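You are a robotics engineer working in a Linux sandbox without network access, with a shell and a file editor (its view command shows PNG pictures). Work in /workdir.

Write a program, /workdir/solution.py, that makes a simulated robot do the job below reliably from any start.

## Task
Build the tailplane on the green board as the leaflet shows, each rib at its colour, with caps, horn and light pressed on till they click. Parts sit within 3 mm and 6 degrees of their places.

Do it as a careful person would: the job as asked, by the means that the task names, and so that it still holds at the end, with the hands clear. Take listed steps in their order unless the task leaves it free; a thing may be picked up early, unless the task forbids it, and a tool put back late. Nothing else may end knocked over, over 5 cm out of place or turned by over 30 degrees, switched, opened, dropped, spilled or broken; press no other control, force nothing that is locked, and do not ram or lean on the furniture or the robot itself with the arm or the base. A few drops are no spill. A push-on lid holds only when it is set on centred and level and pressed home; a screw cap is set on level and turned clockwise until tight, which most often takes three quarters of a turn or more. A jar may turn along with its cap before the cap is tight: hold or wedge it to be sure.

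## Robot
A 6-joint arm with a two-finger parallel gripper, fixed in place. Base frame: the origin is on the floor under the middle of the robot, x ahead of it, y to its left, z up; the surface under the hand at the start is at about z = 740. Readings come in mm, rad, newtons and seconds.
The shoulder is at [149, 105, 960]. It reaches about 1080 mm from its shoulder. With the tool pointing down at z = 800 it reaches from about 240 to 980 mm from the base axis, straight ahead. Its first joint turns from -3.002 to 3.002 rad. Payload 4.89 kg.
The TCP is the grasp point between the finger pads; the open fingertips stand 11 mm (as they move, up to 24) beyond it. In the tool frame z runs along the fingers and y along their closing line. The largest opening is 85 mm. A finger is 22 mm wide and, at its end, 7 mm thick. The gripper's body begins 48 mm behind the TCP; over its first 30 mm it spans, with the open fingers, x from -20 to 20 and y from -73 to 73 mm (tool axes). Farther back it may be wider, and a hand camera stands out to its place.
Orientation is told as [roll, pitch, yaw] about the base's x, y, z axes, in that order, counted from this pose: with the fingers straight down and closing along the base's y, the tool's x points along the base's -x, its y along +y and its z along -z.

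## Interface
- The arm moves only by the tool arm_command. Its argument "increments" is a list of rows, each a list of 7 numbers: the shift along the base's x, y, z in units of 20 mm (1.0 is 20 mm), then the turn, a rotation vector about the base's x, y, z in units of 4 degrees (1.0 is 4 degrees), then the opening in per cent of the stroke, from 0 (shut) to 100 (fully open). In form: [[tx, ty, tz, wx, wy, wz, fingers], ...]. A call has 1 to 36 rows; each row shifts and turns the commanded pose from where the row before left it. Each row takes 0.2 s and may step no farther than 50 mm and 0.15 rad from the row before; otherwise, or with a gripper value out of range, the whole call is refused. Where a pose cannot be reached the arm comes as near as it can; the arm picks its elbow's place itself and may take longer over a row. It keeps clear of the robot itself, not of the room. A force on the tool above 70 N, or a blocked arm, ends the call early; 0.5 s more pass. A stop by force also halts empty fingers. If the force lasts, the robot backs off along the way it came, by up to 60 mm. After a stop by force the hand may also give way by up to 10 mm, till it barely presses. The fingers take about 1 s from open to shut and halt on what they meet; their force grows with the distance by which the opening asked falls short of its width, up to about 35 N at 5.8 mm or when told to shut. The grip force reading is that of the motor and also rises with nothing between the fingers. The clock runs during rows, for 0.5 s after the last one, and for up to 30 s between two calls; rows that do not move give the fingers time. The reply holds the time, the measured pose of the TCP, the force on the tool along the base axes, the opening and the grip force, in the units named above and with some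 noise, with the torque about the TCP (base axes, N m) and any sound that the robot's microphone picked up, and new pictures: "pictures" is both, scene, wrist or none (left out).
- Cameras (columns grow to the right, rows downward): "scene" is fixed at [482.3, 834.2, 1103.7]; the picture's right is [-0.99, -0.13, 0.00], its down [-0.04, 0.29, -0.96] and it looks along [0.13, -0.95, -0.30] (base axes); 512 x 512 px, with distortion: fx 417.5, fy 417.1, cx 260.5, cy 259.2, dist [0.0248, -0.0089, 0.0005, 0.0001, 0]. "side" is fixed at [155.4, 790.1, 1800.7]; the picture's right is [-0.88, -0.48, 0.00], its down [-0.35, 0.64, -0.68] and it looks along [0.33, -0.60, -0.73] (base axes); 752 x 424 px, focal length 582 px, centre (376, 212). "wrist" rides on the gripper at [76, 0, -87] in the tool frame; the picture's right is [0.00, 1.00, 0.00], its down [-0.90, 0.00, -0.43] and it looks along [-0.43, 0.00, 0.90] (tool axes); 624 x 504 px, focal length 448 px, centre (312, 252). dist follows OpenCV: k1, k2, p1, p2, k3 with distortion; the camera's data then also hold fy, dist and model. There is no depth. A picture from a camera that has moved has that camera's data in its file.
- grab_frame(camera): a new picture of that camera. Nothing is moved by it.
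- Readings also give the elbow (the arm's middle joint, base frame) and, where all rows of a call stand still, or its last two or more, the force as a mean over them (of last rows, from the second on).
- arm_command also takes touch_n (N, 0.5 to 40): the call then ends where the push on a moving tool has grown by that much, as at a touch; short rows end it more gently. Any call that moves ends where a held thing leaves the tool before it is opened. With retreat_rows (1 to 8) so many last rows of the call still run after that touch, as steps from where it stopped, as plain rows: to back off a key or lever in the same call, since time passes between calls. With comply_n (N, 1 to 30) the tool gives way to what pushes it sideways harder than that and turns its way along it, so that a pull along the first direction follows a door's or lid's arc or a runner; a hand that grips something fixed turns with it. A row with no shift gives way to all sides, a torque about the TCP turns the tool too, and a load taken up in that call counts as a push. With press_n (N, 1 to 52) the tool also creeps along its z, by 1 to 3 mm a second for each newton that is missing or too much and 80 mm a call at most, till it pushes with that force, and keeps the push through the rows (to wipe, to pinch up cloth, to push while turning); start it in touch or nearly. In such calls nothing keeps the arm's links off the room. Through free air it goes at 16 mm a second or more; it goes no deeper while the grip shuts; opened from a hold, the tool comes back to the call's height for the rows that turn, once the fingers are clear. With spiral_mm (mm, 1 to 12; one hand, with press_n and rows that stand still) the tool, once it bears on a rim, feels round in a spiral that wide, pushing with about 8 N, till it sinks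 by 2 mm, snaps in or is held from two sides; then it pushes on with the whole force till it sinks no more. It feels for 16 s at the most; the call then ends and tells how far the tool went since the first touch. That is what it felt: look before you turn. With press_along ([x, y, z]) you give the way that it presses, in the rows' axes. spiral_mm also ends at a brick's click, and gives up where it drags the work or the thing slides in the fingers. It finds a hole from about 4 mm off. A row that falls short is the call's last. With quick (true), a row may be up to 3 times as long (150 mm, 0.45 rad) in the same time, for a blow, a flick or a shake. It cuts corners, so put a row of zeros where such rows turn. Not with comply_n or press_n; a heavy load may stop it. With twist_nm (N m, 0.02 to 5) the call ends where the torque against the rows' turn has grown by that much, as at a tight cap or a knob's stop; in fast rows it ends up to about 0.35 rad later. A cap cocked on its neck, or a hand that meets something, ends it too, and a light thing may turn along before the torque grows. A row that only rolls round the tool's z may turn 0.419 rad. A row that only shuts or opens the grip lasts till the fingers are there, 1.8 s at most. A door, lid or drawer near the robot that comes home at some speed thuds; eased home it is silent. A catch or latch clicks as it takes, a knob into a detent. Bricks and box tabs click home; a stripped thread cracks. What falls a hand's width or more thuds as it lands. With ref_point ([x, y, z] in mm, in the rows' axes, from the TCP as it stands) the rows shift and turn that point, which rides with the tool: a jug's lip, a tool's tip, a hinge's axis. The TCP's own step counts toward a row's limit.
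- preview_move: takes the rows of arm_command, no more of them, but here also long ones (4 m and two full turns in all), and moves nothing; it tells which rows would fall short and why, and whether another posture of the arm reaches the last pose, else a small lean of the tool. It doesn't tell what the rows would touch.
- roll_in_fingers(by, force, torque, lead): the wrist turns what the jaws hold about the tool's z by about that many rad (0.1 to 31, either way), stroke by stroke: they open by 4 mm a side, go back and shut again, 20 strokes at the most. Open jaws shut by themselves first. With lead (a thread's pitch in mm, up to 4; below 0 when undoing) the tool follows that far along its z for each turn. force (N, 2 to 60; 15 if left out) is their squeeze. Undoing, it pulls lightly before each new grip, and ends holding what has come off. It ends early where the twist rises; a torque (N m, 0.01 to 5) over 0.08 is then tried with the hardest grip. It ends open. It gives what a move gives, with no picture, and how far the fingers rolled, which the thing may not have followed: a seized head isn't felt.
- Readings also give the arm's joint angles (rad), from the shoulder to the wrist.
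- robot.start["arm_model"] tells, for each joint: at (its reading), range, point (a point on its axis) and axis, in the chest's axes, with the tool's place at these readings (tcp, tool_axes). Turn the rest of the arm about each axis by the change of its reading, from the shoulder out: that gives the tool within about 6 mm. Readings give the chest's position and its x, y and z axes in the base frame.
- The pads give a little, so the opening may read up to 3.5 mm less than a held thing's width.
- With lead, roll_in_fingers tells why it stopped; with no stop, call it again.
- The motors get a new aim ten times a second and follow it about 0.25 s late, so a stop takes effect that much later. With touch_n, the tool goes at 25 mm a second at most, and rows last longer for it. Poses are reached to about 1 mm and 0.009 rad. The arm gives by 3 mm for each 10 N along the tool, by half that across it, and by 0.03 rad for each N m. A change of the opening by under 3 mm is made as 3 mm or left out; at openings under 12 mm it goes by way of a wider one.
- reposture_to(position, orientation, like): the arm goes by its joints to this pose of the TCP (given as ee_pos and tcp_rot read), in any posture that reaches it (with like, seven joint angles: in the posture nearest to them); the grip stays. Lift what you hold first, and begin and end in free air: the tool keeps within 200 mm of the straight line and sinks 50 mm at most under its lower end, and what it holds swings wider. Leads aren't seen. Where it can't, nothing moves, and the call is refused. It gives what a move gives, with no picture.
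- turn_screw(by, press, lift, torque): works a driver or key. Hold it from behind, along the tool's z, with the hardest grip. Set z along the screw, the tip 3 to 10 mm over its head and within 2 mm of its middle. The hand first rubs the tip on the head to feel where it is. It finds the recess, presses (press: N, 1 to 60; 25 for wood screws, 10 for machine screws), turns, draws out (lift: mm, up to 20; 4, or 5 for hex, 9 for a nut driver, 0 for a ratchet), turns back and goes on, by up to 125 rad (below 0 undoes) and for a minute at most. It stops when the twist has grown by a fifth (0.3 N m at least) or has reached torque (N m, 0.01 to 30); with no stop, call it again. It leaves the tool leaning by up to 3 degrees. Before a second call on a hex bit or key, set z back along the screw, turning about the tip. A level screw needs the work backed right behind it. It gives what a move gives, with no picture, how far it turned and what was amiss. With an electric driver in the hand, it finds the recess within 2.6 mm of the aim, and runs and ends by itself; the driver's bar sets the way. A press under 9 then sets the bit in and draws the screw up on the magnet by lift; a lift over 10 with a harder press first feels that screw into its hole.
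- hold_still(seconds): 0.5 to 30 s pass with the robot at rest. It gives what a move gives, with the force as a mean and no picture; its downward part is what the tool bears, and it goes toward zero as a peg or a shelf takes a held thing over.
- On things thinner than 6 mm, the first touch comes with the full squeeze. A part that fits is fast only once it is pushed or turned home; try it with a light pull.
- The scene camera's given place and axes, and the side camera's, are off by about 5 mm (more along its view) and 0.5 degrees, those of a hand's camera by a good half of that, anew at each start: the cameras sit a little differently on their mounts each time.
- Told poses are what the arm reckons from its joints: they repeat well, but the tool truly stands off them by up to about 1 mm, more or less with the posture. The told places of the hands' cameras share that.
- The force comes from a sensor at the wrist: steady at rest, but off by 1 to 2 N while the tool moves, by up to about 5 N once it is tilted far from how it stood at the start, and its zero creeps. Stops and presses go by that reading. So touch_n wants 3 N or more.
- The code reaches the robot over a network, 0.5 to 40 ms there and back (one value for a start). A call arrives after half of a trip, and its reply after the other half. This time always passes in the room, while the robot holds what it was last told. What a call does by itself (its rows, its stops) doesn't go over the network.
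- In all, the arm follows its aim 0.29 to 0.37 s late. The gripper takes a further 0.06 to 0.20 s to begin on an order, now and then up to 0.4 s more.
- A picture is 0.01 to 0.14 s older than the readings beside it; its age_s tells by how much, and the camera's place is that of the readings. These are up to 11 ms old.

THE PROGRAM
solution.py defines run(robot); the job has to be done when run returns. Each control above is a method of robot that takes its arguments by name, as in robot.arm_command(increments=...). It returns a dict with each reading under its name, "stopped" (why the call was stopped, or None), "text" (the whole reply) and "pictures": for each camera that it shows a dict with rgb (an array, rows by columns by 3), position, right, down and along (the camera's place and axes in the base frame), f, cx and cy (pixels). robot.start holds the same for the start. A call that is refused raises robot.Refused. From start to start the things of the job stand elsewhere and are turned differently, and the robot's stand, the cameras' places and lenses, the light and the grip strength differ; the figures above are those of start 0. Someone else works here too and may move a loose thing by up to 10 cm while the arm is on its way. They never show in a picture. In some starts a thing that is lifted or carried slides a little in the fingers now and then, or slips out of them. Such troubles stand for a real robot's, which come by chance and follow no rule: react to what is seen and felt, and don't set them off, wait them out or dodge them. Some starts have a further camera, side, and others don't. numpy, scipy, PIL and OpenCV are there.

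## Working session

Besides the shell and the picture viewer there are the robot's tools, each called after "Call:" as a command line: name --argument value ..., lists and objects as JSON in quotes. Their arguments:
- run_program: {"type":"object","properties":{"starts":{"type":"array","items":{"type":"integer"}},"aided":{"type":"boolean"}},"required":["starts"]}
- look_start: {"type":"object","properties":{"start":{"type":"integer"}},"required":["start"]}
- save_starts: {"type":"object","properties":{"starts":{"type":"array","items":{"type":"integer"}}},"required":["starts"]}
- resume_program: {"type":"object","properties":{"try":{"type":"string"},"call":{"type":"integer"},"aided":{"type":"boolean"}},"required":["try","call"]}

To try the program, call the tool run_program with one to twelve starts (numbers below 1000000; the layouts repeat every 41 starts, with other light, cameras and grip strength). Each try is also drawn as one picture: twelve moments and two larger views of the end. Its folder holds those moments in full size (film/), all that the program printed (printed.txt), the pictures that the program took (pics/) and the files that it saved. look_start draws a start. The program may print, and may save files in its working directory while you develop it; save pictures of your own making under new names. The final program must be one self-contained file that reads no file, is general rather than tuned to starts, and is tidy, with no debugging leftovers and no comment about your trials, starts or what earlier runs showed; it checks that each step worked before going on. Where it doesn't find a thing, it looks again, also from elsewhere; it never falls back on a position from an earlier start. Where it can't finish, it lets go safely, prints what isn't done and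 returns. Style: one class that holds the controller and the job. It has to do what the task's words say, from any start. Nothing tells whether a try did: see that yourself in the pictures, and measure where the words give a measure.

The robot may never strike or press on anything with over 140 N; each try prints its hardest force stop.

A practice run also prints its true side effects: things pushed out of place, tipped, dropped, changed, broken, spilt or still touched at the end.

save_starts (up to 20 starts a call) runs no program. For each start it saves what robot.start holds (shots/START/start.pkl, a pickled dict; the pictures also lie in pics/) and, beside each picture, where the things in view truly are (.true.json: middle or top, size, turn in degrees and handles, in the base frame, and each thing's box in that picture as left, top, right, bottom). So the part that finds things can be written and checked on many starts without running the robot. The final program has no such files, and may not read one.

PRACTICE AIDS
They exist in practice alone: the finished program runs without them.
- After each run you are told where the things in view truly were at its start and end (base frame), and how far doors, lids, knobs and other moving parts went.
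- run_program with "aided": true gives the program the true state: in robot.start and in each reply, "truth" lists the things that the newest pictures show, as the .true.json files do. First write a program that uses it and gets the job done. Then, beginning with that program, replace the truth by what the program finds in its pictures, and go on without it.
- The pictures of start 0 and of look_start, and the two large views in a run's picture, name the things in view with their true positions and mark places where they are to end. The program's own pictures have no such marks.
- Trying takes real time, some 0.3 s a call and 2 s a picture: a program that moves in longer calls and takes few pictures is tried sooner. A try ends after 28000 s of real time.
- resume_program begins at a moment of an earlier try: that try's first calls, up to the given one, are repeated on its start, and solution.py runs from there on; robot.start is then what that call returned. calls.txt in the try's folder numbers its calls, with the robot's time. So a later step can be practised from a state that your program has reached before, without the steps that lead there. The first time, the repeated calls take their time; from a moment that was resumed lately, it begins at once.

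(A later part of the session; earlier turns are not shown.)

```bash
cd /workdir; cat src/d_arm.py src/e_parts.py
```

```text
# ---------------------------------------------------------------- arm and hand

DOWN = np.diag([-1.0, 1.0, -1.0])
FULL_OPENING = 85.0
LONGEST_REACH, SHORTEST_REACH, LAST_JOINT_LIMIT = 806.0, 190.0, 171.0
LINK_RADIUS, BODY_BULGE = 60.0, 115.0


class Posture:
    """Where the links lie for one tool pose or a stack of them; shoulder is on the arm's axis."""

    def __init__(self, tool, shoulder):
        self.shoulder, self.along = shoulder, tool[..., :3, 2]
        self.wrist = tool[..., :3, 3] - 242.2 * self.along - shoulder
        x, y = self.wrist[..., 0], self.wrist[..., 1]
        swing = np.arctan2(y, x) - np.arcsin(np.minimum(134 / np.hypot(x, y), 1))
        self.outward = np.stack([np.cos(swing), np.sin(swing), 0 * swing], -1)
        self.side = np.cross(Z, self.outward)
        self.backward = unit(np.cross(self.side, self.along))
        self.forearm = self.wrist + 100 * self.backward - 134 * self.side
        self.roll = np.degrees(np.arctan2(
            np.sum(np.cross(self.backward, tool[..., :3, 0]) * self.along, -1),
            np.sum(self.backward * tool[..., :3, 0], -1)))
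        self.stretch = np.linalg.norm(self.forearm, axis=-1)
        shortest = SHORTEST_REACH + BODY_BULGE * ramp(self.forearm[..., 2], 80, -40)
        self.reachable = ((self.stretch < LONGEST_REACH) & (np.abs(self.roll) < LAST_JOINT_LIMIT)
                          & (np.sum(self.forearm * self.outward, -1) > shortest))

    def links(self):
        """The middle lines of the forearm and of the wrist, as a chain of points."""
        towards = self.forearm / self.stretch
        along = (self.stretch ** 2 + 425 ** 2 - 392 ** 2) / (2 * self.stretch)
        elbow = along * towards + np.sqrt(max(425 ** 2 - along ** 2, 0)) * np.cross(towards, self.side)
        return self.shoulder + np.array([elbow, self.forearm, self.forearm + 134 * self.side,
                                         self.wrist, self.wrist + 80 * self.along])


def sweep(start, goal, shoulder):
    """Poses from start to goal round the arm's axis, with the last joint turning the direct way."""
    def state(tool):
        offset = tool[:3, 3] - shoulder
        along = turn(Z, -heading(offset)) @ tool[:3, 2]
        return np.r_[heading(offset), np.hypot(*offset[:2]), offset[2], along, Posture(tool, shoulder).roll]

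    first = state(start)
    change = state(goal) - first
    change[0] = wrap(change[0])
    count = max(np.linalg.norm(goal[:3, 3] - start[:3, 3]) / 34, abs(change[6]) / 6 + abs(change[0]) / 6,
                np.linalg.norm(change[3:6]) / 0.1)
    path = []
    for share in np.linspace(0, 1, int(count) + 2)[1:-1]:
        now = first + share * change
        swing = turn(Z, now[0])
        tool = pose(shoulder + swing @ (now[1], 0, now[2]))
        tool[:3, 2] = along = swing @ unit(now[3:6])
        tool[:3, 0] = turn(along, now[6]) @ Posture(tool, shoulder).backward
        tool[:3, 1] = np.cross(along, tool[:3, 0])
        path.append(tool)
    return path + [goal]


def fingertip(opening):
    """How far the fingertips stand beyond the TCP."""
    return np.sqrt(57.15 ** 2 - (opening / 2 - 5.5) ** 2) - 32.9


def hand_boxes(opening):
    """Low and high corners of boxes round the half of the hand on the tool's +y side."""
    face, tip = opening / 2, fingertip(opening)
    return np.array([
        [(-11, face, tip - 37.5), (11, face + 7.1, tip)],
        [(-8, face + 7, tip - 37.5), (8, face + 13.8, tip - 5)],
        [(-19.5, face, tip - 58), (19.5, face + 28, tip - 36)],
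        [(-22, 0, -100), (22, min(face + 44, 76), tip - 55)],
        [(-42, 0, -165), (42, 42, -86)],
        [(32, 0, -132), (88, 32, -81)],
        [(80, 0, -132), (100, 32, -95)],
        [(-58, 0, -119), (-32, 24, -71)]])


def hand_corners(opening):
    corners = np.array([c for box in hand_boxes(opening) for c in itertools.product(*box.T)])
    return np.vstack([corners, corners * (1, -1, 1)])


@functools.lru_cache(maxsize=None)
def hand_points(opening):
    """Points on those faces of the hand that can meet something from above."""
    points = []
    for (low, high), spacing in zip(hand_boxes(opening), (4, 4, 6, 8, 9, 9, 9, 9)):
        grid = np.array(list(itertools.product(
            *[np.linspace(a, b, int(np.ceil((b - a) / spacing)) + 1) for a, b in zip(low, high)])))
        points.append(grid[(grid[:, 0] == low[0]) | (grid[:, 0] == high[0]) | (grid[:, 2] == high[2])])
    return np.vstack(points + [p * (1, -1, 1) for p in points]).astype(np.float32)


@functools.lru_cache(maxsize=None)
def finger_shape(opening):
    """The fingers as far as the wrist camera sees them."""
    shape = Shape()
    for low, high in hand_boxes(opening)[:4]:
        for side in (-1, 1):
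            inner = side * max(low[1], opening / 2)
            shape.box((low[0], high[0]), (inner, side * high[1]), (low[2], high[2]), "black")
    return shape.done()


def hand_gap(tool, opening, points, most=10.0):
    """The least distance from the hand to the bench and to some points, up to most."""
    lowest = apply(tool, hand_corners(opening))[:, 2].min()
    points = points[points[:, 2] > lowest - most]
    local = apply(inv(tool), points[np.abs(points - tool[:3, 3]).max(1) < 190])
    local[:, 1] = np.abs(local[:, 1])
    gap = min(most, lowest - BENCH_Z + 1.5)
    for low, high in hand_boxes(opening):
        beyond = np.maximum(low - local, local - high)
        beyond = beyond[beyond.max(1) < gap]
        if len(beyond):
            gap = min(gap, np.linalg.norm(np.maximum(beyond, 0), axis=1).min())
    return gap


def arm_gap(posture, points):
    """The least distance from the arm's links to the bench and to some points."""
    chain = posture.links()
    points = points[points[:, 2] > chain[:, 2].min() - LINK_RADIUS - 10]
    gap = chain[:, 2].min() - BENCH_Z
    for a, b in zip(chain, chain[1:]):
        share = np.clip((points - a) @ (b - a) / ((b - a) @ (b - a)), 0, 1)
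        gap = np.linalg.norm(points - a - share[:, None] * (b - a), axis=1).min(initial=gap)
    return gap - LINK_RADIUS


# ---------------------------------------------------------------- the parts

@dataclass(eq=False)
class Thing:
    name: str
    shape: Shape
    pose: np.ndarray = None


@dataclass(frozen=True)
class Grip:
    """Two opposite faces of a part, across one of its axes.

    face gives their ranges along the two other axes, the lower axis first.  Along the first of
    these, best is where the pads should lie, and landmarks are where something shows how far a
    long part has slid.  On narrow faces the fingers sink deeper than planned, till they touch down.
    """
    axis: int
    span: tuple
    face: tuple
    best: float = 0.0
    cost: float = 0.0
    landmarks: tuple = ()
    sink: float = 0.0

    @property
    def width(self):
        return self.span[1] - self.span[0]

    @functools.lru_cache(maxsize=4)
    def holds(self, shape):
        """Tool poses in the part's frame with enough of the pads on the faces, and their costs."""
        closing, plane = np.eye(3)[self.axis], np.delete(np.eye(3), self.axis, 0)
        low, high = np.array(self.face, float).T
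        centre = np.array([np.clip(self.best, low[0], high[0]), high[1]])
        spots = [centre[i] + step * np.arange(np.ceil((low[i] - 14 - centre[i]) / step), (high[i] + 14 - centre[i]) / step)
                 for i, step in enumerate((np.clip((high[0] - low[0]) / 10, 2, 5), 1.5))]
        tips = np.array(list(itertools.product(*spots)))
        pad = np.mgrid[-10:11:2, -23:0:2].reshape(2, -1).T
        ample = min(330, 0.9 * np.minimum(high - low, 22).prod())
        beyond = np.abs(shape.skin @ closing - np.mean(self.span)) - self.width / 2
        juts = np.unique(np.round(shape.skin[(beyond > 0.8) & (beyond < 8)] @ plane.T), axis=0)
        poses, costs = [], []
        for angle in np.radians(np.arange(0, 360, 10)):
            across, along = np.array([[np.cos(angle), np.sin(angle)], [np.sin(angle), -np.cos(angle)]])
            points = tips[:, None] + pad @ np.array([across, along])
            cover = ramp(np.minimum(points - low, high - points), -1, 1).prod(-1)
            share = np.minimum(4 * cover.sum(1) / ample, 1)
            s, t = np.moveaxis((juts - tips[:, None]) @ np.c_[across, along], -1, 0)
            keep = (share > 0.33) & ~np.any((np.abs(s) < 12.2) & (t < 1.2), axis=1)
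            contact = np.einsum("ij,ijk->ik", cover[keep], points[keep]) / cover[keep].sum(1)[:, None]
            cost = (self.cost + 14 * (1 - share[keep]) ** 2 + 0.04 * np.abs(contact[:, 0] - self.best)
                    + np.abs((contact - tips[keep]) @ np.c_[across, along]) @ (0.3, 0.02))
            for side in (closing, -closing):
                rot = np.c_[np.cross(side, along @ plane), side, along @ plane]
                tool = np.tile(pose(rot=rot), (len(cost), 1, 1))
                tool[:, :3, 3] = (tips[keep] - fingertip(self.width) * along) @ plane + closing * np.mean(self.span)
                marks = np.c_[self.landmarks, [high[1]] * len(self.landmarks)] @ plane
                ahead = (marks - tool[:, None, :3, 3]) @ rot[:, 0]
                unseen = len(marks) > 0 and ~np.any((ahead > 28) & (ahead < 75), axis=1)
                poses.append(tool)
                costs.append(cost + 12 * unseen)
        return np.vstack(poses), np.concatenate(costs)


@dataclass(eq=False)
class Wall:
    """A low, fixed edge: y points away from it at its foot, and gap is the room a finger needs there."""
    foot: np.ndarray
    gap: float


@dataclass(eq=False)
class Part(Thing):
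    """A part with its seat, and with what it takes to get it there.

    entry is how high above its seat it first meets anything, and drop from how high it may be let
    slide home; homes are its poses in holders; turns about z and spins about its long axis leave
    it unchanged; crown is where it is pressed; carrier is the part that it is pressed on to; walls
    are where it can be stood up when it lies flat; trestles are where a bar that is a little higher
    than wide can be rolled over when it lies on its side.
    """
    step: int = 0
    seat: np.ndarray = None
    grips: tuple = ()
    entry: float = 0.0
    drop: float = 0.0
    homes: tuple = ()
    turns: tuple = (0,)
    spins: tuple = (np.eye(3),)
    walls: tuple = ()
    trestles: tuple = ()
    crown: tuple = None
    carrier: "Part" = None
    placed: bool = False
    last_at: np.ndarray = None

    @property
    def target(self):
        """The seat, where its carrier has really come to lie."""
        if self.carrier is None or not self.carrier.placed:
            return self.seat
        return self.carrier.pose @ inv(self.carrier.seat) @ self.seat

    def lose(self, last_pose):
        self.pose, self.placed, self.last_at = None, False, apply(last_pose, self.shape.middle)

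    def righted(self, place):
        """Of the poses that look just like one, that with z highest and y most level."""
        alike = place @ pose(self.shape.middle) @ [pose(rot=r) for r in self.spins] @ pose(-self.shape.middle)
        return alike[np.argmax(np.round(alike[:, 2, 2] - np.abs(alike[:, 2, 1]), 2))]

    def nearest_rest(self, place):
        return max((rest @ pose(yaw=yaw) for rest in self.rests for yaw in self.turns),
                   key=lambda rest: rest[2, :3] @ place[2, :3])

    def falls_to(self, place):
        """The number of the rest that it ends in when it is let go so tilted."""
        ups = self.righted(place)[2, :3] @ [turn(Z, yaw) for yaw in self.turns]
        return np.argmin([np.arccos(min(1, (ups @ rest[2, :3]).max())) / tipping_angle(self.shape, rest)
                          for rest in self.rests])

    def rests(self):
        """The different poses in which it can stand or lie on the bench, upright first."""
        rests = []
        for axis, degrees in ((X, 0), (X, 90), (X, -90), (X, 180), (Y, 90), (Y, -90)):
            rest = self.righted(resting(self.shape, turn(axis, degrees)))
            twins = [r @ pose(yaw=yaw) for r in rests for yaw in self.turns]
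            if all(rest[2, :3] @ r[2, :3] < 0.9 for r in twins) and tipping_angle(self.shape, rest) > 4:
                rests.append(rest)
        return rests


def resting(shape, rot):
    """The pose in which a shape comes to rest on the bench when it is laid down turned by rot."""
    centre = shape.skin.mean(0)
    planes = ConvexHull(shape.corners).equations
    planes = planes[planes[:, :3] @ rot.T[:, 2] < -0.9]
    normal = planes[np.argmax(planes @ np.r_[centre, 1]), :3]
    rot = Rotation.align_vectors([-Z], [rot @ normal])[0].as_matrix() @ rot
    return pose(Z * (BENCH_Z - (shape.corners @ rot[2]).min()), rot=rot)


def tipping_angle(shape, rest):
    """How far a resting shape can be tilted before it falls over."""
    corners, centre = apply(rest, shape.corners), apply(rest, shape.skin.mean(0))
    floor = corners[:, 2].min()
    foot = ConvexHull(corners[corners[:, 2] < floor + 0.3, :2], qhull_options="QJ")
    return np.degrees(np.arctan2(-(foot.equations @ np.r_[centre[:2], 1]).max(), centre[2] - floor))


def dome_grips(radius, height):
    return [Grip(1, (-radius, radius), ((-2, 2), (0, height - 5.5))), Grip(2, (0, height), ((-3, 3), (-3, 3)), cost=8)]


def make_parts():
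    """The parts in the order of the leaflet's steps."""
    both_ways, any_way = (0, 180), tuple(range(0, 360, 30))
    stands = [pose((0, y, RACK_Z)) for y in STAND_Y]
    rack = [pose((x, RACK_Y, RACK_Z), 90) for x in RACK_X]
    round_z = [turn(Z, angle) for angle in range(0, 360, 5)]
    spar_grips = [Grip(1, (-4.5, 4.5), ((-80, 80), (0, 28))), Grip(2, (0, 28), ((-70, 70), (-4.5, 4.5)), cost=4, sink=4)]
    spar_grips += [Grip(2, (0, 28), ((x - 12, x + 12), (-4.5, 4.5)), x, cost=14, sink=4) for x in (-126, 126)]
    parts = [Part(name, spar_shape(material, side < 0), step=2, seat=pose((0, side * SPAR_Y, 0)), entry=14,
                  homes=stands, grips=spar_grips, turns=both_ways, crown=(0, 0, 28),
                  walls=[Wall(pose((0, side * (SPAR_Y - 12), 0), 90 + 90 * side), 3)])
             for name, material, side in (("main spar", "wood", 1), ("hinge spar", "brown", -1))]

    def crosspiece(name, shape, step, x, grips, **more):
        return Part(name, shape, step=step, seat=pose((x, 0, 6), 90), entry=22, grips=grips,
                    crown=(0, 0, 34), **more)

    rib_grips = [Grip(1, (-3, 3), ((-28, 28), (0, 34)), 8), Grip(2, (0, 34), ((-27, 27), (-3, 3)), 8, cost=4, sink=5)]
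    stand_sides = [Wall(pose((side * 80, -203, BENCH_Z), side * 90), 22) for side in (-1, 1)]
    over_block = Grip(2, (0, 34), ((-27, 27), (-10, 10)), 16, cost=4)
    parts += [crosspiece(f"{colour} rib", rib_shape(nose, colour), 3, x, rib_grips, homes=rack, walls=stand_sides)
              for x, nose, colour in zip(RIB_X, RIB_NOSE, RIB_COLOURS)]
    root = crosspiece("root block", block_shape(111).done(), 4, -BLOCK_X,
                      [Grip(1, (-10, 10), ((-42, 70), (0, 34)), 20), over_block], drop=8)
    tip = crosspiece("tip block", tip_shape(), 4, BLOCK_X,
                     [Grip(1, (-40.7, 10), ((-16, 24), (0, 30)), 4), over_block], drop=8)
    bracket_grips = [Grip(1, (-9, 9), ((-21, 11), (0, 18)), -14), Grip(0, (-21, 11), ((-9, 9), (6, 17)), cost=1),
                     Grip(2, (0, 18), ((-18, -7), (-9, 9)), -12, cost=4)]
    brackets = [Part(f"{end} bracket", bracket_shape(), step=5, seat=pose((x, -SPAR_Y, 10), 90), entry=18,
                     grips=bracket_grips, drop=5, crown=(-9, 0, 18))
                for end, x in (("root", -HINGE_X), ("tip", HINGE_X))]
    elevator = Part("elevator", elevator_shape(), step=6, seat=pose((0, HINGE_Y, 16)), entry=22,
                    grips=[Grip(1, (-25.4, 23), ((-35, 60), (0, 12)), landmarks=(SOCKET[0], HINGE_X))], crown=(0, 0, 12))
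    parts += [root, tip, *brackets, elevator]
    parts += [Part(bracket.name.replace("bracket", "cap"), dome_shape(7.9, 15.5, 6, "black"), step=7,
                   seat=pose((bracket.seat[0, 3], HINGE_Y, 28)), entry=10, turns=any_way, spins=round_z,
                   grips=dome_grips(7.9, 15.5), carrier=bracket, crown=(0, 0, 15.5)) for bracket in brackets]
    stringer = Shape().box((-140, 140), (-5, 5), (0, 11), "wood").done()
    trestles = [pose((x - 18.5, RACK_Y + 17, BENCH_Z + 16), 90) for x in RACK_X[:-1]]
    trestles.append(pose((0, np.mean(STAND_Y), BENCH_Z + 16)))
    parts += [Part(f"{side} stringer", stringer, step=8, seat=pose((0, y, 30)), entry=10, turns=both_ways,
                   spins=[turn(X, angle) for angle in range(0, 360, 90)], trestles=trestles,
                   grips=[Grip(1, (-5, 5), ((-120, 120), (0, 11)), landmarks=(-140, 140))], crown=(0, 0, 11))
              for side, y in (("front", SPAR_Y), ("rear", -SPAR_Y))]
    rod = Shape().lathe([(6, -139), (6, 139)], "orange", (0, 6), axis=0).done()
    slope = heading((RIB_X[-1] - RIB_X[0], RIB_NOSE[-1] - RIB_NOSE[0]))
    parts.append(Part("leading edge rod", rod, step=9, seat=pose((0, np.mean(RIB_NOSE), 14), slope), entry=16,
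                      turns=both_ways, homes=[pose((*CRADLE, RACK_Z), 90)], crown=(0, 0, 12),
                      spins=[turn(X, angle) for angle in range(0, 360, 5)],
                      grips=[Grip(1, (-6, 6), ((-120, 120), (3, 9)), landmarks=(-139, 139))]))
    parts.append(Part("light", dome_shape(8.8, 19, 6, "green"), step=10, seat=tip.seat @ pose((*LAMP_PIN, 30)),
                      entry=10, turns=any_way, spins=round_z, grips=dome_grips(8.8, 19), carrier=tip, crown=(0, 0, 19)))
    horn_grips = [Grip(1, (-3, 3), ((-8, 8), (4, 30))),
                  Grip(0, (-11.9, 11.9), ((-8.8, 8.8), (0, 3.7)), cost=3),
                  Grip(0, (-7.3, 7.3), ((-4.8, 4.8), (-9.4, 0)), cost=4),
                  Grip(0, (-6.8, 6.8), ((-3, 3), (20, 25)), cost=9)]
    parts.append(Part("horn", horn_shape(), step=10, seat=elevator.seat @ pose((*SOCKET, 12), 90), entry=9.5,
                      turns=both_ways, homes=[pose(HOLDER, 90)], carrier=elevator, crown=(0, 0, 30.5),
                      grips=horn_grips, drop=5))
    return parts
```

```bash
cd /workdir; cat src/f_find.py
```

```text
# ---------------------------------------------------------------- finding things

def grey_gains(colours):
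    """Gains that make the nearly grey ones among some colours grey."""
    colours = np.vstack([colours[np.linalg.norm(tones(colours)[:, 1:], axis=1) < 0.25], [[128] * 3]]) + 1.0
    return 1 / np.median(colours / colours.mean(1, keepdims=True), axis=0)


def bench_colours(view):
    x, y, _ = np.moveaxis(view.ground(BENCH_Z), -1, 0)
    return view.rgb[(np.abs(x) < 450) & (y > -245) & (y < 170) & ((np.abs(x) > 220) | (y < -125)) & ~view.hand]


def spot_board(views, shoulder):
    """The likeliest pose of the board within the arm's reach, and how much of it looks green."""
    cell = 6.0
    xs, ys = (at + np.arange(-1200, 1201, cell) for at in shoulder[:2])
    total, weights = np.zeros((len(ys), len(xs))), 1e-9
    for view in views:
        _, redness, warmth = np.moveaxis(view.tones, -1, 0)
        green = ramp(-redness, 0.08, 0.16) * ramp(warmth, -0.3, -0.15)
        flat, weight = view.flatten(np.float32(green), xs, ys, 0.0)
        total, weights = total + flat * (weight > 0), weights + (weight > 0)
    evidence = np.float32(total / weights - 0.3 * (weights > 0.5))
    within = np.abs(np.hypot(xs - shoulder[0], ys[:, None] - shoulder[1]) - 700) < 300
    best = (-np.inf, None)
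    for yaw in range(0, 180, 3):
        stamp = np.zeros((91, 91), np.uint8)
        corners = np.array(oblong((-205, 205), (-117, 117))) @ turn(Z, yaw)[:2, :2].T / cell + 45
        cv2.fillPoly(stamp, [np.round(corners * 16).astype(np.int32)], 1, shift=4)
        ring = cv2.dilate(stamp, np.ones((7, 7))) - stamp
        score = within * cv2.filter2D(evidence, -1, np.float32(stamp - 1.0 * ring) / stamp.sum(),
                                      borderType=cv2.BORDER_CONSTANT)
        row, col = np.unravel_index(score.argmax(), score.shape)
        if score[row, col] > best[0]:
            best = score[row, col], pose((xs[col], ys[row], 0), yaw)
    score, found = best
    if apply(inv(found), shoulder)[1] > 0:
        found = found @ pose(yaw=180)
    return found, score / 0.7


def stamp(shape, place, size, cell):
    """The materials of a shape as seen from straight above, round the origin."""
    image = np.full((size, size), BENCH, np.uint8)
    faces = [(apply(place, corners), material) for corners, normal, material in shape.faces
             if normal @ place[2, :3] > 0.05]
    for corners, material in sorted(faces, key=lambda face: face[0][:, 2].max()):
        outline = np.round((corners[:, :2] / cell + size // 2) * 16).astype(np.int32)
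        cv2.fillPoly(image, [outline], material, shift=4)
    return image


def guesses(shape, rest, period, scenes, window, count):
    """The poses within a window of the bench in which a resting shape best covers its colours."""
    cell = 2.0
    xs, ys = (np.arange(*limits, cell) for limits in window)
    rest = shifted(rest, -apply(rest, shape.middle) * (1, 1, 0))
    skin = apply(rest, shape.skin)
    radius = np.hypot(*skin[:, :2].T).max()
    size = 2 * int(radius / cell) + 11
    shares = np.bincount(stamp(shape, rest, size, cell).ravel(), minlength=len(MATERIALS))
    shares[BENCH] = 0
    evidence = {}
    for material in np.flatnonzero(shares > 0.1 * shares.sum()):
        flats = [view.flatten(view.likeness(MATERIALS[material]) * (canvas.material <= BOARD), xs, ys,
                              min(np.percentile(skin[:, 2], 70), skin[:, 2].min() + 30))
                 for view, canvas in scenes]
        evidence[material] = sum(f * w for f, w in flats) / (sum(w for _, w in flats) + 1e-3)
    best, best_yaw = np.zeros((2, len(ys), len(xs)), np.float32)
    for yaw in np.arange(0, period, 3 if radius > 100 else 6 if radius > 30 else 15):
        image = stamp(shape, pose(yaw=yaw) @ rest, size, cell)
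        body = np.uint8(image != BENCH)
        ring = cv2.dilate(body, np.ones((9, 9))) - cv2.dilate(body, np.ones((3, 3)))
        score = sum(cv2.filter2D(seen, -1, np.float32((image == m) / body.sum() - 0.7 * ring / ring.sum()),
                                 borderType=cv2.BORDER_CONSTANT) for m, seen in evidence.items())
        best_yaw[score > best] = yaw
        best = np.maximum(best, score)
    found, floor = [], max(0.1, min(0.5, 3 / count) * best.max())
    while len(found) < count and best.max() > floor:
        row, col = np.unravel_index(best.argmax(), best.shape)
        found.append(pose((xs[col], ys[row], 0), best_yaw[row, col]) @ rest)
        cv2.circle(best, (int(col), int(row)), int(np.clip(0.2 * radius, 12, 40) / cell), 0, -1)
    return found


@dataclass
class Sighting:
    """A pose of a shape with the shares of its edges and colours that the pictures bear out."""
    pose: np.ndarray
    support: float = 0.0
    colour: float = 0.0

    @property
    def merit(self):
        return self.support * np.sqrt(self.colour)


def colour_share(outlines):
    """How well the worst matched of a shape's main materials shows where it should."""
    seen = {}
    for outline in outlines:
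        canvas, view = outline.canvas, outline.view
        own = (canvas.owner == SELF) & ~view.hand
        for material in set(np.unique(canvas.material[own])) - {BOARD, STEEL, HOLE}:
            inner = cv2.erode(np.uint8(own & (canvas.material == material)), np.ones((2, 2))) > 0
            seen.setdefault(material, []).append(view.likeness(MATERIALS[material])[inner])
    seen = [np.concatenate(values) for values in seen.values()]
    return min([min(1.0, values.mean() / 0.6) for values in seen if len(values) > 20], default=0.0)


def sight(shape, guess, scenes, ranges, sigma=(5, 5, 0.3, 0.1, 0.1, 5), most=4):
    """Refines a guess in the views that show it best.

    ranges and sigma go with shifts along, across and up, and turns about these three.
    """
    marks = apply(guess, shape.points[::max(1, len(shape.points) // 60)])
    worth = np.array([sample(np.float32(~view.hand), view.project(marks)[None])[0]
                      / np.linalg.norm(view.camera[:3, 3] - marks, axis=1) for view, _ in scenes])
    chosen = []
    while len(chosen) < most and worth.max(initial=0) > 1e-4:
        chosen.append(worth.sum(1).argmax())
        worth[:, worth[chosen[-1]] > 0] *= 0.3
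        worth[chosen[-1]] = 0
    scenes = [scenes[i] for i in chosen]
    if not scenes:
        return Sighting(guess)
    long_side = guess[:3, 0] if abs(guess[2, 0]) < 0.7 else guess[:3, 2]
    pivot = pose(apply(guess, shape.middle), heading(long_side))
    local = inv(pivot) @ guess
    match = align(shape, scenes, lambda x, view: inv(view.camera) @ pivot @ twist(x) @ local, sigma,
                  {key: size for key, size in enumerate(ranges) if size})
    return Sighting(pivot @ twist(match.x) @ local, match.support, colour_share(match.outlines))


def level(shift, spin):
    """The ranges for a sighting that keeps its height and its tilt."""
    return shift, shift, 0, 0, 0, spin


def search(part, rests, scenes, window, others):
    """The best sighting of a part in one of some resting poses, leaving out those that are really other parts."""
    length, sightings = part.shape.length, []
    for rest in rests:
        period = 360 / len(part.turns) if rest[2, 2] > 0.9 else 360
        for guess in guesses(part.shape, rest, period, scenes, window, max(3, 450 // length)):
            guess = shifted(guess, -Z * BENCH_Z * np.all(np.abs(apply(guess, part.shape.middle)[:2]) < BOARD_HALF))
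            pivot = pose(apply(guess, part.shape.middle))
            flips = (0, 180) if period == 360 else (0,)
            sightings += [sight(part.shape, pivot @ pose(yaw=flip) @ inv(pivot) @ guess, scenes,
                                level(5 + 0.03 * length, 0 if period < 90 else 3 + 300 / length)) for flip in flips]
    tree = KDTree(np.vstack([apply(other.pose, other.shape.skin) for other in others] + [-1e3 * Z]))
    return max((s for s in sightings if np.mean(tree.query(apply(s.pose, part.shape.skin[::5]), distance_upper_bound=2)[0] < 2) < 0.4),
               key=lambda s: s.merit, default=Sighting(None))


RELIEF_CELL = 0.5


def height_map(points, low, high):
    """The height of the bench, or of the points on it, in a grid between two corners."""
    size = np.ceil((high - low)[:2] / RELIEF_CELL).astype(int)
    cells = np.round((points - low)[:, :2] / RELIEF_CELL).astype(int)
    inside = np.all((cells >= 0) & (cells < size), axis=1)
    heights = np.full(size, BENCH_Z, np.float32)
    np.maximum.at(heights, tuple(cells[inside].T), points[inside, 2].astype(np.float32))
    return cv2.morphologyEx(heights, cv2.MORPH_CLOSE, np.ones((9, 9)))


class Clues:
    """What one view shows of a shape's colours and of edges that nothing known explains."""

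    def __init__(self, shape, view, canvas):
        self.view, self.camera = view, np.float32(inv(view.camera))
        self.nearness = np.where(view.hand, np.float32(1), canvas.nearness)
        x, y, _ = np.moveaxis(view.ground(BENCH_Z + 15), -1, 0)
        on_bench = (x > BENCH_X[0] - 20) & (x < BENCH_X[1]) & (y > BENCH_Y[0] - 25) & (y < BENCH_Y[1])
        materials = {face[2] for face in shape.faces} - {STEEL, HOLE, INK}
        likes = [(view.likeness(MATERIALS[m]) * on_bench, np.uint8(canvas.material == m)) for m in materials]
        like = np.max([grown(like, 1) for like, _ in likes], 0)
        new = np.max([grown(like * (1 - grown(known, 3)), 2) for like, known in likes], 0)
        self.colour = np.float32(0.8 * new + 1.4 * np.minimum(1.5 * like, 1) - 1.2)
        slopes = np.array(view.slopes(1)) * np.float32([1, 2, 2])
        steepest = np.square(slopes).sum(0).argmax(-1)[None, ..., None]
        gx, gy = np.take_along_axis(slopes, steepest, -1)[..., 0]
        edges = (cv2.Canny(np.int16(1000 * gx), np.int16(1000 * gy), 50, 110, L2gradient=True) > 0) & ~view.hand
        drawn = np.float32(canvas.material + 16.0 * canvas.owner + 0.02 * canvas.light)
        edges &= (grown(drawn, 2) + grown(-drawn, 2) < 0.9) & (grown(like, 3) > 0.3)
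        slant = np.degrees(np.arctan2(gx, -gy))
        others = (np.uint8(~edges | (np.abs(wrap(2 * (slant - angle))) > 45)) for angle in np.arange(0, 180, 15))
        self.distances = np.array([cv2.convertScaleAbs(np.minimum(cv2.distanceTransform(other, cv2.DIST_L2, 3), 25), alpha=10)
                                   for other in others])

    def look_up(self, x, y, z):
        """The pixel numbers of points in the camera's frame, and whether the view can show them."""
        view, depth = self.view, np.maximum(z, 20)
        col, row = (np.int32(a / depth * np.float32(f) + np.float32(c + 0.5))
                    for a, f, c in zip((x, y), view.focal, view.centre))
        within = (col >= 0) & (col < view.size[1]) & (row >= 0) & (row < view.size[0]) & (z > 20)
        cells = (row * view.size[1] + col) * within
        return cells, within & (self.nearness.take(cells) * (z - 3) < 1)

    def edge_fit(self, shape, ids, rots, origins, slack):
        """For many poses, how much of some edge points lies on edges, and how much could."""
        rots = self.camera[:3, :3] @ rots
        origins = np.float32(apply(self.camera, origins))
        points, tangents = np.float32(shape.points[ids]), np.float32(shape.tangents[ids])
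        x, y, z = (rots[:, i] @ points.T + origins[:, i:i + 1] for i in range(3))
        tx, ty, tz = (rots[:, i] @ tangents.T for i in range(3))
        eyes = -np.einsum("pij,pi->pj", rots, origins)
        one, two = (eyes @ np.float32(n[ids].T) > np.sum(n[ids] * points, 1) for n in (shape.side1, shape.side2))
        cells, seen = self.look_up(x, y, z)
        dx, dy = (t - tz * at / np.maximum(z, 20) for t, at in ((tx, x), (ty, y)))
        weights = (np.float32(one != two) + np.float32(0.3 * shape.sharp[ids]) * (one & two)) * np.hypot(dx, dy) * seen
        bins = np.int32(np.arctan2(dy, dx) * np.float32(12 / np.pi) + np.float32(24.5)) % 12
        fit = np.maximum(1 - self.distances.take(bins * self.nearness.size + cells) / np.float32(10 * slack), 0)
        return np.c_[(weights * fit).sum(1), weights.sum(1)]


def grown(image, pixels):
    return cv2.dilate(image, np.ones((2 * pixels + 1,) * 2))


def novelty(clues, low, size, cell):
    """A grid that is high where the views agree on a shape's colours."""
    def agreement(numbers):
        points = np.float32(low[:, None] + cell * np.array(np.unravel_index(numbers, size)))
        total, views = np.zeros((2, len(numbers)), np.float32)
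        for clue in clues:
            cells, seen = clue.look_up(*(clue.camera[:3, :3] @ points + clue.camera[:3, 3:]))
            total += seen * clue.colour.take(cells)
            views += seen
        return total / (views + 1)

    return in_batches(agreement, 100000, range(size.prod())).reshape(size)


def hunt(shape, scenes, points, window, rng):
    """The best sighting of a shape that has fallen on to some points, in whatever pose.

    Random poses are let down till they touch; those that best fit colours and edges are varied further.
    """
    cell = 2.0 if shape.length < 100 else 3.0
    low, high = np.array([*window, (BENCH_Z, 100)], float).T
    size = np.ceil((high - low) / cell).astype(int)
    clues = [Clues(shape, *scene) for scene in scenes]
    fine = novelty(clues, low, size, cell)
    coarse = gaussian_filter(np.maximum(fine, 0), min(5, 0.1 * shape.length) / cell)
    seeds = low + cell * np.argwhere((coarse > 0.25 * coarse.max()) & (fine > 0.15))
    if not len(seeds):
        return Sighting(None)
    floor = cv2.erode(height_map(points, low, high), np.ones((5, 5)))
    telling = shape.lengths * np.where(shape.sharp, 1, 0.5)
    ids = rng.choice(len(telling), min(int(110 + 0.4 * shape.length), len(telling)), False, telling / telling.sum())
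    marks = np.float32(shape.points[ids] - shape.middle)
    levers = np.sqrt(np.square(marks).mean(0).sum() - np.square(marks).mean(0))

    def let_down(rots, spots):
        x, y, z = np.moveaxis(rots @ marks.T, 1, 0)
        x, y = x + np.float32(spots[:, :1] - low[0]), y + np.float32(spots[:, 1:2] - low[1])
        under = floor.take(np.ravel_multi_index([np.int32(a / RELIEF_CELL) for a in (x, y)], floor.shape, "clip"))
        heights = (under - z).max(1)
        cells = np.ravel_multi_index([np.int32(a / cell + 0.5) for a in (x, y, z + heights[:, None] - BENCH_Z)],
                                     size, "clip")
        return np.c_[heights, fine.take(cells).mean(1), coarse.take(cells).mean(1)]

    def edge_scores(rots, spots, slack):
        fit, most = sum(clue.edge_fit(shape, ids, rots, spots - rots @ shape.middle, slack) for clue in clues).T
        return fit / (most + 0.3 * len(ids))

    count = 40000
    rolls = np.where(rng.random(count) < 0.5, rng.uniform(0, 360, count), 90 * rng.integers(4, size=count))
    pitches = rng.normal(0, 3500 / shape.length, count) * rng.random(count)
    rots = Rotation.from_euler("xyz", np.c_[rolls, pitches, rng.uniform(0, 360, count)], degrees=True)
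    spots = rng.choice(seeds, count) + rots.apply(X) * rng.normal(0, 0.12 * shape.length, (count, 1))
    for sharpness in np.linspace(0, 1, 20):
        matrices = np.float32(rots.as_matrix())
        spots[:, 2], sharp, blurred = in_batches(let_down, 1000, matrices, spots).T
        scores = 0.4 * (sharpness * sharp + 2 * (1 - sharpness) * blurred) - 0.001 * spots[:, 2]
        good = np.argsort(-scores)[:6000]
        scores[good] += in_batches(functools.partial(edge_scores, slack=12 - 9 * sharpness), 500,
                                   matrices[good], spots[good])
        order = np.argsort(-scores)
        places = np.round(spots[order, :2] / (10 + 0.1 * shape.length))
        best = order[np.sort(np.unique(np.c_[places, np.round(1.5 * matrices[order].reshape(-1, 9))],
                                       axis=0, return_index=True)[1])[:250]]
        found = [pose(spots[i], rot=matrices[i]) @ pose(-shape.middle) for i in best]
        parents = np.repeat(best, 32)
        steps = np.exp(rng.uniform(-1, 2.5 - sharpness, (len(parents), 1))) * (np.arange(len(parents)) % 32 > 0)[:, None]
        quarters = rng.integers(1, 4, steps.shape) * (rng.random(steps.shape) < 0.15) * (steps > 0)
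        flips = np.pi / 2 * quarters * np.eye(3)[rng.integers(3, size=len(parents))]
        swings = 0.5 * steps / levers * rng.normal(size=flips.shape)
        rots = rots[parents] * Rotation.from_rotvec(flips) * Rotation.from_rotvec(swings)
        spots = np.clip(spots[parents] + 0.7 * steps * rng.normal(size=flips.shape), low, high)
    distinct = []
    for guess in found:
        if len(distinct) < 10 and all(np.percentile(tree.query(apply(guess, marks + shape.middle))[0], 92) > 2.2
                                      for _, tree in distinct):
            distinct.append((guess, KDTree(apply(guess, shape.skin))))
    swing = np.minimum(np.degrees(2.5 / levers), 15)
    return max((sight(shape, guess, scenes, (3, 3, 3, swing[0], *[min(swing[1:])] * 2), (3, 3, 2, 8, 4, 6))
                for guess, _ in distinct), key=lambda s: s.merit)


def steadied(part, seen, scenes):
    """A sighting, or the nearest one with the tilt of a resting pose if that fits about as well."""
    if seen.pose is None:
        return seen
    place = part.righted(seen.pose)
    up = part.nearest_rest(place)[2, :3]
    pivot = pose(apply(place, part.shape.middle))
    guess = pivot @ pose(rot=Rotation.align_vectors([Z], [place[:3, :3] @ up])[0].as_matrix()) @ inv(pivot) @ place
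    rested = sight(part.shape, guess, scenes, (2, 2, 2, 0, 0, 500 / part.shape.length), (3, 3, 2, 0.1, 0.1, 15))
    return rested if rested.merit > 0.93 * seen.merit else seen


def spot_leaflet(shape, scenes):
    """The leaflet behind the board, found by the white margin along its lower edge."""
    margin = Shape().box((-210, 210), (-4, 4), (0, 1), "white").done()
    found = guesses(margin, pose(Z * BENCH_Z), 180, scenes, (BENCH_X, (125, BENCH_Y[1])), 2)
    found = [g @ pose(yaw=0 if g[0, 0] > 0 else 180) @ pose(-7 * Y) for g in found]
    return max((sight(shape, g, scenes, level(14, 3), most=5) for g in found),
               key=lambda s: s.support, default=Sighting(None))
```

```bash
cd /workdir; cat src/g_plan.py
```

```text
# ---------------------------------------------------------------- planning a grasp

GAPS = np.array([0.0, 1.0, 1.5, 2.0, 3.0, 4.0])
GAP_COSTS = np.array([100.0, 5.0, 3.5, 2.2, 0.7, 0.0])
PICK_MARGINS = {7.0: 0.0, 4.5: 0.4, 2.7: 0.8, 1.8: 3.0}
RELEASE_MARGINS = {4.2: 0.0, 1.6: 0.6}
REGRIP_COST = 9.0
EASY_REACH = 880.0
ROLL_GAP, ROLL_PRELOAD = 2.2, 2.0


class Relief:
    """The heights of the things round a spot, grown by each of GAPS."""

    def __init__(self, points, low, high):
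        heights = height_map(points, low, high)
        self.low, self.size, self.top = np.float32(low), heights.shape, heights.max() + GAPS[-1]
        discs = [cv2.getStructuringElement(cv2.MORPH_ELLIPSE, (2 * int(gap / RELIEF_CELL) + 1,) * 2) for gap in GAPS]
        self.grown = [np.float16(cv2.dilate(heights, disc).ravel() + 0.5 + 0.55 * gap) for disc, gap in zip(discs, GAPS)]

    def under(self, points):
        """The heights under some points."""
        cells = np.moveaxis(np.int32((points[..., :2] - self.low[:2]) / RELIEF_CELL + 0.5), -1, 0)
        return self.grown[0][np.ravel_multi_index(cells, self.size, "clip")]

    def spare(self, tools, opening):
        """For each tool pose and each gap, how far the hand could sink and still keep that gap."""
        if len(tools) > 200:
            return in_batches(functools.partial(self.spare, opening=opening), 200, tools)
        tools, points = np.float32(tools), hand_points(opening)
        z = tools[:, 2, :3] @ points.T + tools[:, 2, 3:]
        near = z.min(0, initial=np.inf) < max(self.top, z.min(initial=np.inf) + 1)
        z, points = z[:, near], points[near]
        row, col = (np.clip(((tools[:, i, :3] @ points.T + (tools[:, i, 3:] - self.low[i])) / RELIEF_CELL + 0.5)
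                            .astype(np.int32), 0, self.size[i] - 1) for i in (0, 1))
        cells = row * self.size[1] + col
        return np.stack([(z - grown[cells]).min(1, initial=np.inf) for grown in self.grown], 1)


def posture_costs(tools, width, shoulder, drop=0.0):
    """The costs of a stack of tool poses as far as they don't depend on the things round about."""
    if len(tools) > 1 and tools.size > 16 * 5000:
        return in_batches(lambda some: posture_costs(some, width, shoulder, drop), (len(tools) + 1) // 2, tools)
    costs = np.full(tools.shape[:-2], np.inf)
    upright = tools[..., 2, 2] < -0.4
    tools = tools[upright]
    lowest = (tools[:, 2, :3] @ hand_corners(width).T).min(1) + tools[:, 2, 3] + drop
    lifted = tools.copy()
    lifted[:, 2, 3] += 70
    posture = Posture(tools, shoulder)
    possible = posture.reachable & Posture(lifted, shoulder).reachable & (lowest > BENCH_Z + 1.2)
    leaning = np.degrees(np.arccos(np.minimum(-tools[:, 2, 2], 1)))
    costs[upright] = np.where(possible, 0.08 * leaning + 0.001 * leaning ** 2 + 0.004 * np.abs(posture.roll)
                              + 4 * ramp(np.abs(posture.roll), 158, LAST_JOINT_LIMIT), np.inf)
    return costs


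def stand_off(tools):
    """Where a straight descent ends; a hand that is tilted sideways goes on from there along its fingers."""
    return shifted(tools, -36 * np.abs(tools[..., 2, 1:2]) * tools[..., :3, 2])


class Site:
    """A part's pose among the things round it, as a place for the hand to come down to.

    margins gives the cost of each gap between the open fingers and the part; drop is the greatest
    height from which the part may be let go.
    """

    def __init__(self, shape, place, points, shoulder, margins, drop=0.0):
        self.shoulder, self.margins, self.drops = shoulder, margins, np.arange(0, drop + 0.1, 1.0)
        self.own = own = apply(place, shape.skin)
        window = own.min(0) - 200, own.max(0) + 200
        self.tall = points[points[:, 2] > 70]
        self.others = Relief(points, *window)
        self.everything = self.others if margins is RELEASE_MARGINS else Relief(np.vstack([points, own]), *window)

    def stances(self, tools, width):
        """For each tool pose, the least cost for want of room, and the opening and drop that give it."""
        table = np.full((len(tools), len(self.margins), len(self.drops)), np.inf)
        shut = self.others.spare(tools, width)
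        some = shut[:, 0] + self.drops[-1] > 0
        openings = np.minimum(width + 2 * np.array(list(self.margins)), FULL_OPENING)
        for i, (opening, cost) in enumerate(zip(openings, self.margins.values())):
            deep = tools[some] @ pose(Z * max(0, fingertip(width) - fingertip(opening)))
            spare = np.minimum(shut[some], self.everything.spare(stand_off(deep), opening))
            tilted = np.abs(deep[:, 2, 1]) > 0.02
            spare[tilted] = np.minimum(spare[tilted], self.others.spare(deep[tilted], opening))
            table[some, i] = (np.where(spare[..., None] + self.drops > 0, GAP_COSTS[:, None], np.inf).min(1)
                              + cost + 0.5 * self.drops)
        table = table.reshape(len(tools), len(self.margins) * len(self.drops))
        margin, drop = np.divmod(table.argmin(1), len(self.drops))
        return table.min(1), openings[margin], self.drops[drop]

    def choose(self, tools, rough, width, limits):
        """For each row of tool poses, the cost, column and opening of the best one below the row's limit."""
        worth = rough < limits[:, None]
        costs, openings = np.full((2, *rough.shape), np.inf)
        if worth.any():
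            costs[worth], openings[worth], _ = self.stances(tools[worth], width)
        best = np.arange(len(rough)), (costs + rough).argmin(1)
        return (costs + rough)[best], best[1], openings[best]

    def admits(self, tool, opening=None):
        """Whether the arm has room and, if an opening is given, the open hand clears the part."""
        posture = Posture(tool, self.shoulder)
        return (posture.reachable and arm_gap(posture, self.tall) >= 0
                and (opening is None or hand_gap(tool, opening, self.own) > 1))


@dataclass
class Plan:
    """A carry: hold is the tool's pose in the part's frame.  Without a goal, the part is only lifted out."""
    cost: float = np.inf
    grip: Grip = None
    hold: np.ndarray = None
    opening: float = FULL_OPENING
    goal: np.ndarray = None
    seating: bool = False
    wall: Wall = None


def harmless_drop(part, goal, seating):
    """From how high a part may be let go over a goal."""
    return part.drop if seating else np.clip(tipping_angle(part.shape, goal) // 8, 1, 5)


def plan_carry(part, start, goal, points, shoulder, seating):
    """The cheapest way to take a part from one pose to another in a single grasp."""
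    drop = harmless_drop(part, goal, seating)
    source = Site(part.shape, start, points, shoulder, PICK_MARGINS)
    target = Site(part.shape, goal, points, shoulder, RELEASE_MARGINS, drop)
    turns = np.array([pose(yaw=yaw) for yaw in part.turns])
    best = Plan(60.0)
    for grip in part.grips:
        holds, costs = grip.holds(part.shape)
        places = goal @ turns @ holds[:, None]
        place_costs = posture_costs(places, grip.width, shoulder, drop) + 22 * seating * (1 + places[..., 2, 2])
        useful = costs + place_costs.min(1) < best.cost
        holds, costs, places, place_costs = (a[useful] for a in (holds, costs, places, place_costs))
        picks = start @ turns @ holds[:, None]
        pick_costs = posture_costs(picks, grip.width, shoulder)
        bounds = costs + pick_costs.min(1) + place_costs.min(1)
        order = np.argsort(bounds)
        for batch in np.array_split(order, len(order) * len(turns) // 240 + 1):
            if not len(batch) or bounds[batch[0]] > best.cost - 0.2:
                break
            left = best.cost - costs[batch]
            place, placed, _ = target.choose(places[batch], place_costs[batch], grip.width,
                                             left - pick_costs[batch].min(1))
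            pick, picked, opening = source.choose(picks[batch], pick_costs[batch], grip.width, left - place)
            totals = costs[batch] + place + pick
            for k in np.argsort(totals):
                if totals[k] >= best.cost:
                    break
                i, spin = batch[k], turns[picked[k]]
                if source.admits(picks[i, picked[k]], opening[k]) and target.admits(places[i, placed[k]]):
                    best = Plan(totals[k], grip, spin @ holds[i], opening[k], goal @ turns[placed[k]] @ inv(spin), seating)
    return best if best.grip else Plan()


def pinches(own, rot, rng, count=90):
    """Random tool poses of one turn with some points between the pads, the widths held and the costs.

    A pinch is good where the two contacts face each other and lie well within the pads.
    """
    local = np.float32(own @ rot)
    tips = rng.choice(local, count) + np.float32(Z * rng.uniform(3, 10, (count, 1)))
    outside = np.maximum(np.abs(local[:, 0] - tips[:, :1]) - 11, local[:, 2] - tips[:, 2:])
    outward = np.float32([-local[:, 1], local[:, 1]])[:, None]
    outer, inner = (np.where(outside < limit, outward, -1e4) for limit in (1, -2.5))
    faces = inner.max(-1)
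    weights = np.exp(np.maximum(inner - faces[..., None], -20) / 0.4)
    contacts = weights @ local / weights.sum(-1)[..., None]
    widths = faces.sum(0)
    costs = (3 * (outer.max(-1) - faces).sum(0) + 0.03 * np.linalg.norm(contacts.mean(0) - local.mean(0), axis=1)
             + np.square(contacts[1] - contacts[0]) @ (70, 0, 30) / (widths + 3) ** 2
             + 3 * ramp(tips[:, 2] - contacts[..., 2].max(0), 6, 2.5))
    widths = np.clip(2 * np.round(widths / 2), 2, FULL_OPENING - 5)
    spots = np.c_[tips[:, 0], (faces[1] - faces[0]) / 2, tips[:, 2] - fingertip(widths)]
    return shifted(pose(rot=rot), spots @ rot.T), widths, costs + 100 * (faces.sum(0) > FULL_OPENING - 6)


def plan_pinch(part, points, shoulder, rng, count=260):
    """Any hold at all on a part that lies awkwardly, good enough to lift it out."""
    site = Site(part.shape, part.pose, points, shoulder, PICK_MARGINS)
    angles = rng.normal(0, (25, 25, 1500 / part.shape.length), (count, 3)) * rng.random((count, 3))
    angles[:, 2] += heading(part.pose[:, 0]) + rng.choice([0, 90, 180, 270], count, p=[0.42, 0.08] * 2)
    rots = Rotation.from_euler("xyz", angles, degrees=True).as_matrix() @ DOWN
    tools, widths, costs = map(np.concatenate, zip(*[pinches(site.own, rot, rng) for rot in rots]))
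    openings = np.zeros(len(tools))
    for width in np.unique(widths):
        some = np.flatnonzero((widths == width) & (costs < 14))
        room, openings[some], _ = site.stances(tools[some], width)
        costs[some] += room + 0.5 * posture_costs(tools[some], width, shoulder)
    costs[openings == 0] = np.inf
    for i in np.argsort(costs)[:50]:
        if costs[i] < 24 and site.admits(tools[i], openings[i]):
            return Plan(costs[i], Grip(1, (0, widths[i]), ()), inv(part.pose) @ tools[i], openings[i])
    return Plan()


def roll_start(part, place, wall, shoulder):
    """The pose of the open hand with one fingertip on the top of a part that lies flat against a wall."""
    along, height = apply(inv(wall.foot) @ place, X * part.grips[1].best)[0], part.shape.high[2]
    spot = along, height - FULL_OPENING / 2, fingertip(FULL_OPENING) + ROLL_GAP
    tools = np.array([wall.foot @ pose(spot, rot=turn(Z, yaw) @ DOWN) for yaw in (0, 180)])
    return tools[posture_costs(tools, FULL_OPENING, shoulder).argmin()]


def plan_to_wall(part, wall, side, points, shoulder):
    """The carry that lays a part flat before a wall, with its underside towards it."""
    middle, thickness = part.shape.middle, np.ptp(part.shape.corners[:, 1])
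    goal = wall.foot @ pose((0, wall.gap, thickness / 2), rot=turn(X, -90) @ turn(Z, side)) @ pose(-middle * (1, 1, 0))
    above, tool = points[points[:, 2] > wall.foot[2, 3] + 1], roll_start(part, goal, wall, shoulder)
    swept = [apply(shifted(goal, -by * wall.foot[:3, 1]), part.shape.skin) for by in np.arange(0, wall.gap - 2, 6)]
    swept += [apply(shifted(tool, by * wall.foot[:3, 1]), hand_points(FULL_OPENING)) for by in (-25, -12, 0, wall.gap + 4)]
    if KDTree(above).query(np.vstack(swept), distance_upper_bound=2)[0].min() < 2:
        return Plan()
    plan = plan_carry(part, part.pose, goal, points, shoulder, False)
    plan.wall = wall
    return plan


def tipping_places(part, in_hand, opening, points, shoulder):
    """Poses of a held bar on its edge on a trestle, from which it tips on to its next side; the best first."""
    places = []
    for trestle, shift, yaw, tilt in itertools.product(part.trestles, (-22, 0, 22), (0, 180), (-58, 58)):
        place = pose(rot=turn(Z, yaw) @ turn(X, tilt)) @ pose(-part.shape.middle)
        places.append(trestle @ shifted(place, X * shift + Z * (1 - apply(place, part.shape.corners)[:, 2].min())))
    tools = np.array(places) @ inv(in_hand)
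    costs = posture_costs(tools, opening, shoulder)
    for i in np.flatnonzero(np.isfinite(costs)):
        gap = min(hand_gap(tools[i], opening, points), arm_gap(Posture(tools[i], shoulder), points) + 4)
        costs[i] += np.inf if gap < 3 else 0.01 * np.linalg.norm(places[i][:3, 3] - shoulder) - gap
    return [places[i] for i in np.argsort(costs) if costs[i] < np.inf]


def overreach(spots, shoulder):
    """How far some spots lie beyond the reach of a hand that points straight down."""
    return np.maximum(np.linalg.norm((spots - shoulder)[..., :2], axis=-1) - EASY_REACH, 0)


def freeing_shifts(part, site):
    """For each of many level directions, the free shift that best helps to grip a part, and its worth."""
    own = site.own[::len(site.own) // 200 + 1]
    beyond = overreach(own.mean(0), site.shoulder)
    ways = np.array([turn(Z, heading(part.pose[:, 0]) + angle) @ X for angle in range(0, 360, 10)])
    shifts = ways[:, None] * np.linspace(0.5, 20 + min(max(0.3 * part.shape.length, beyond), 90), 16)[:, None]
    places = own + shifts[:, :, None]
    sunk = np.sum(site.others.under(places) > places[..., 2] + 2.5, axis=-1)
    blocked = np.cumsum((sunk > sunk[:, :1] + 1) | (places[..., 1].mean(-1) < BENCH_Y[0] + 35), axis=1) > 0
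    room = np.zeros(blocked.shape)
    for grip in part.grips:
        holds, costs = grip.holds(part.shape)
        costs = costs + posture_costs(part.pose @ holds, grip.width, site.shoulder)
        for i in np.argsort(costs)[:min(np.isfinite(costs).sum(), 400):25]:
            spare = site.others.spare(shifted(part.pose @ holds[i], shifts.reshape(-1, 3)), grip.width + 14)
            room = np.maximum(room, (spare > 0).mean(1).reshape(room.shape))
    worth = ~blocked * (2 * gaussian_filter(room, (0, 1.5)) + ramp(np.linalg.norm(shifts, axis=-1), 0, 16)
                        + (beyond - overreach(places.mean(2), site.shoulder)) / 25)
    return shifts[np.arange(len(ways)), worth.argmax(1)], worth.max(1)


def plan_shove(part, points, shoulder, rng, count=16000):
    """A pose of the shut hand beside a part, or else on it, and a stroke that moves the part to a better place."""
    site = Site(part.shape, part.pose, points, shoulder, PICK_MARGINS)
    shifts, worth = freeing_shifts(part, site)
    middle, odds = site.own.mean(0), np.exp(2 * worth)
    way, spots = rng.choice(len(shifts), count, p=odds / odds.sum()), rng.choice(site.own, count)
    run_up = unit(shifts[way]) * rng.uniform(0, 28, (count, 1))
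    sideways = np.cross(unit((middle - shoulder) * (1, 1, 0)), Z)
    hands = np.array([pose(rot=turn(sideways, tilt) @ turn(Z, yaw) @ DOWN) @ pose(-Z * fingertip(0))
                      for tilt in (0, 0, 0, 15, 30, 45) for yaw in range(0, 360, 10)])
    hands[:, 2, 3] -= 6 + (hands[:, 2, :3] @ hand_corners(0.0).T).min(1) + hands[:, 2, 3]
    tools, strokes = shifted(rng.choice(hands, count), spots - run_up), run_up + shifts[way]
    free = np.min([site.others.spare(shifted(tools, share * strokes), 0.0)[:, 2] for share in np.linspace(0, 1, 6)], 0)
    tools = shifted(tools, Z * np.maximum(-free, 0)[:, None])
    landing = -site.everything.spare(tools, 0.0)[:, 2]
    off_centre = np.abs(np.cross(spots - middle, unit(run_up))[:, 2]) / part.shape.length
    costs = (0.1 * posture_costs(tools, 0.0, shoulder) - (worth + rng.normal(0, 0.5, len(worth)))[way]
             + 2 * off_centre + 0.04 * spots[:, 2] + rng.normal(0, 0.1, count)
             + np.where(landing > 0.1, rng.uniform(1.5, 5) + 9 * (landing < 3), ramp(-free, 1, 2.5) + 9 * (free < -2.5)))
    for i in np.argsort(costs)[:200]:
        if site.admits(tools[i]) and site.admits(shifted(tools[i], strokes[i])):
            return tools[i], strokes[i]
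    return None


def plan_chain(part, stages, points, shoulder):
    """The first carry of the cheapest chain that takes a part to its seat by way of some stages.

    Carries are worked out in full only once their rough cost puts them on the best chain.
    """
    places = [part.pose, *stages, part.target]
    last = len(places) - 1
    turns = np.array([pose(yaw=yaw) for yaw in part.turns])
    drops = [0, *(harmless_drop(part, stage, False) for stage in stages), part.drop]
    costs = np.full((last + 1, last + 1), np.inf)
    for grip in part.grips:
        holds, own = grip.holds(part.shape)
        picks, puts = (np.array([posture_costs(place @ turns @ holds[:, None], grip.width, shoulder, drop * putting).min(1)
                                 for place, drop in zip(places, drops)]) for putting in (0, 1))
        costs = np.minimum(costs, [(own + pick + puts).min(1) for pick in picks])
    spots = np.array([apply(place, part.shape.middle) for place in places])
    shaky = [0, *(100 / tipping_angle(part.shape, stage) for stage in stages), 0]
    tolls = REGRIP_COST + 0.01 * np.linalg.norm(spots - spots[:, None], axis=-1) + shaky
    costs, plans = costs + tolls + 4, {}
    while True:
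        before = dijkstra(costs, indices=0, return_predecessors=True)[1]
        if before[last] < 0:
            return Plan()
        chain = [last]
        while chain[0] > 0:
            chain.insert(0, before[chain[0]])
        unknown = [pair for pair in zip(chain, chain[1:]) if pair not in plans]
        if not unknown:
            return plans[0, chain[1]]
        i, j = unknown[0]
        plans[i, j] = plan_carry(part, places[i], places[j], points, shoulder, j == last)
        costs[i, j] = plans[i, j].cost + tolls[i, j]
```

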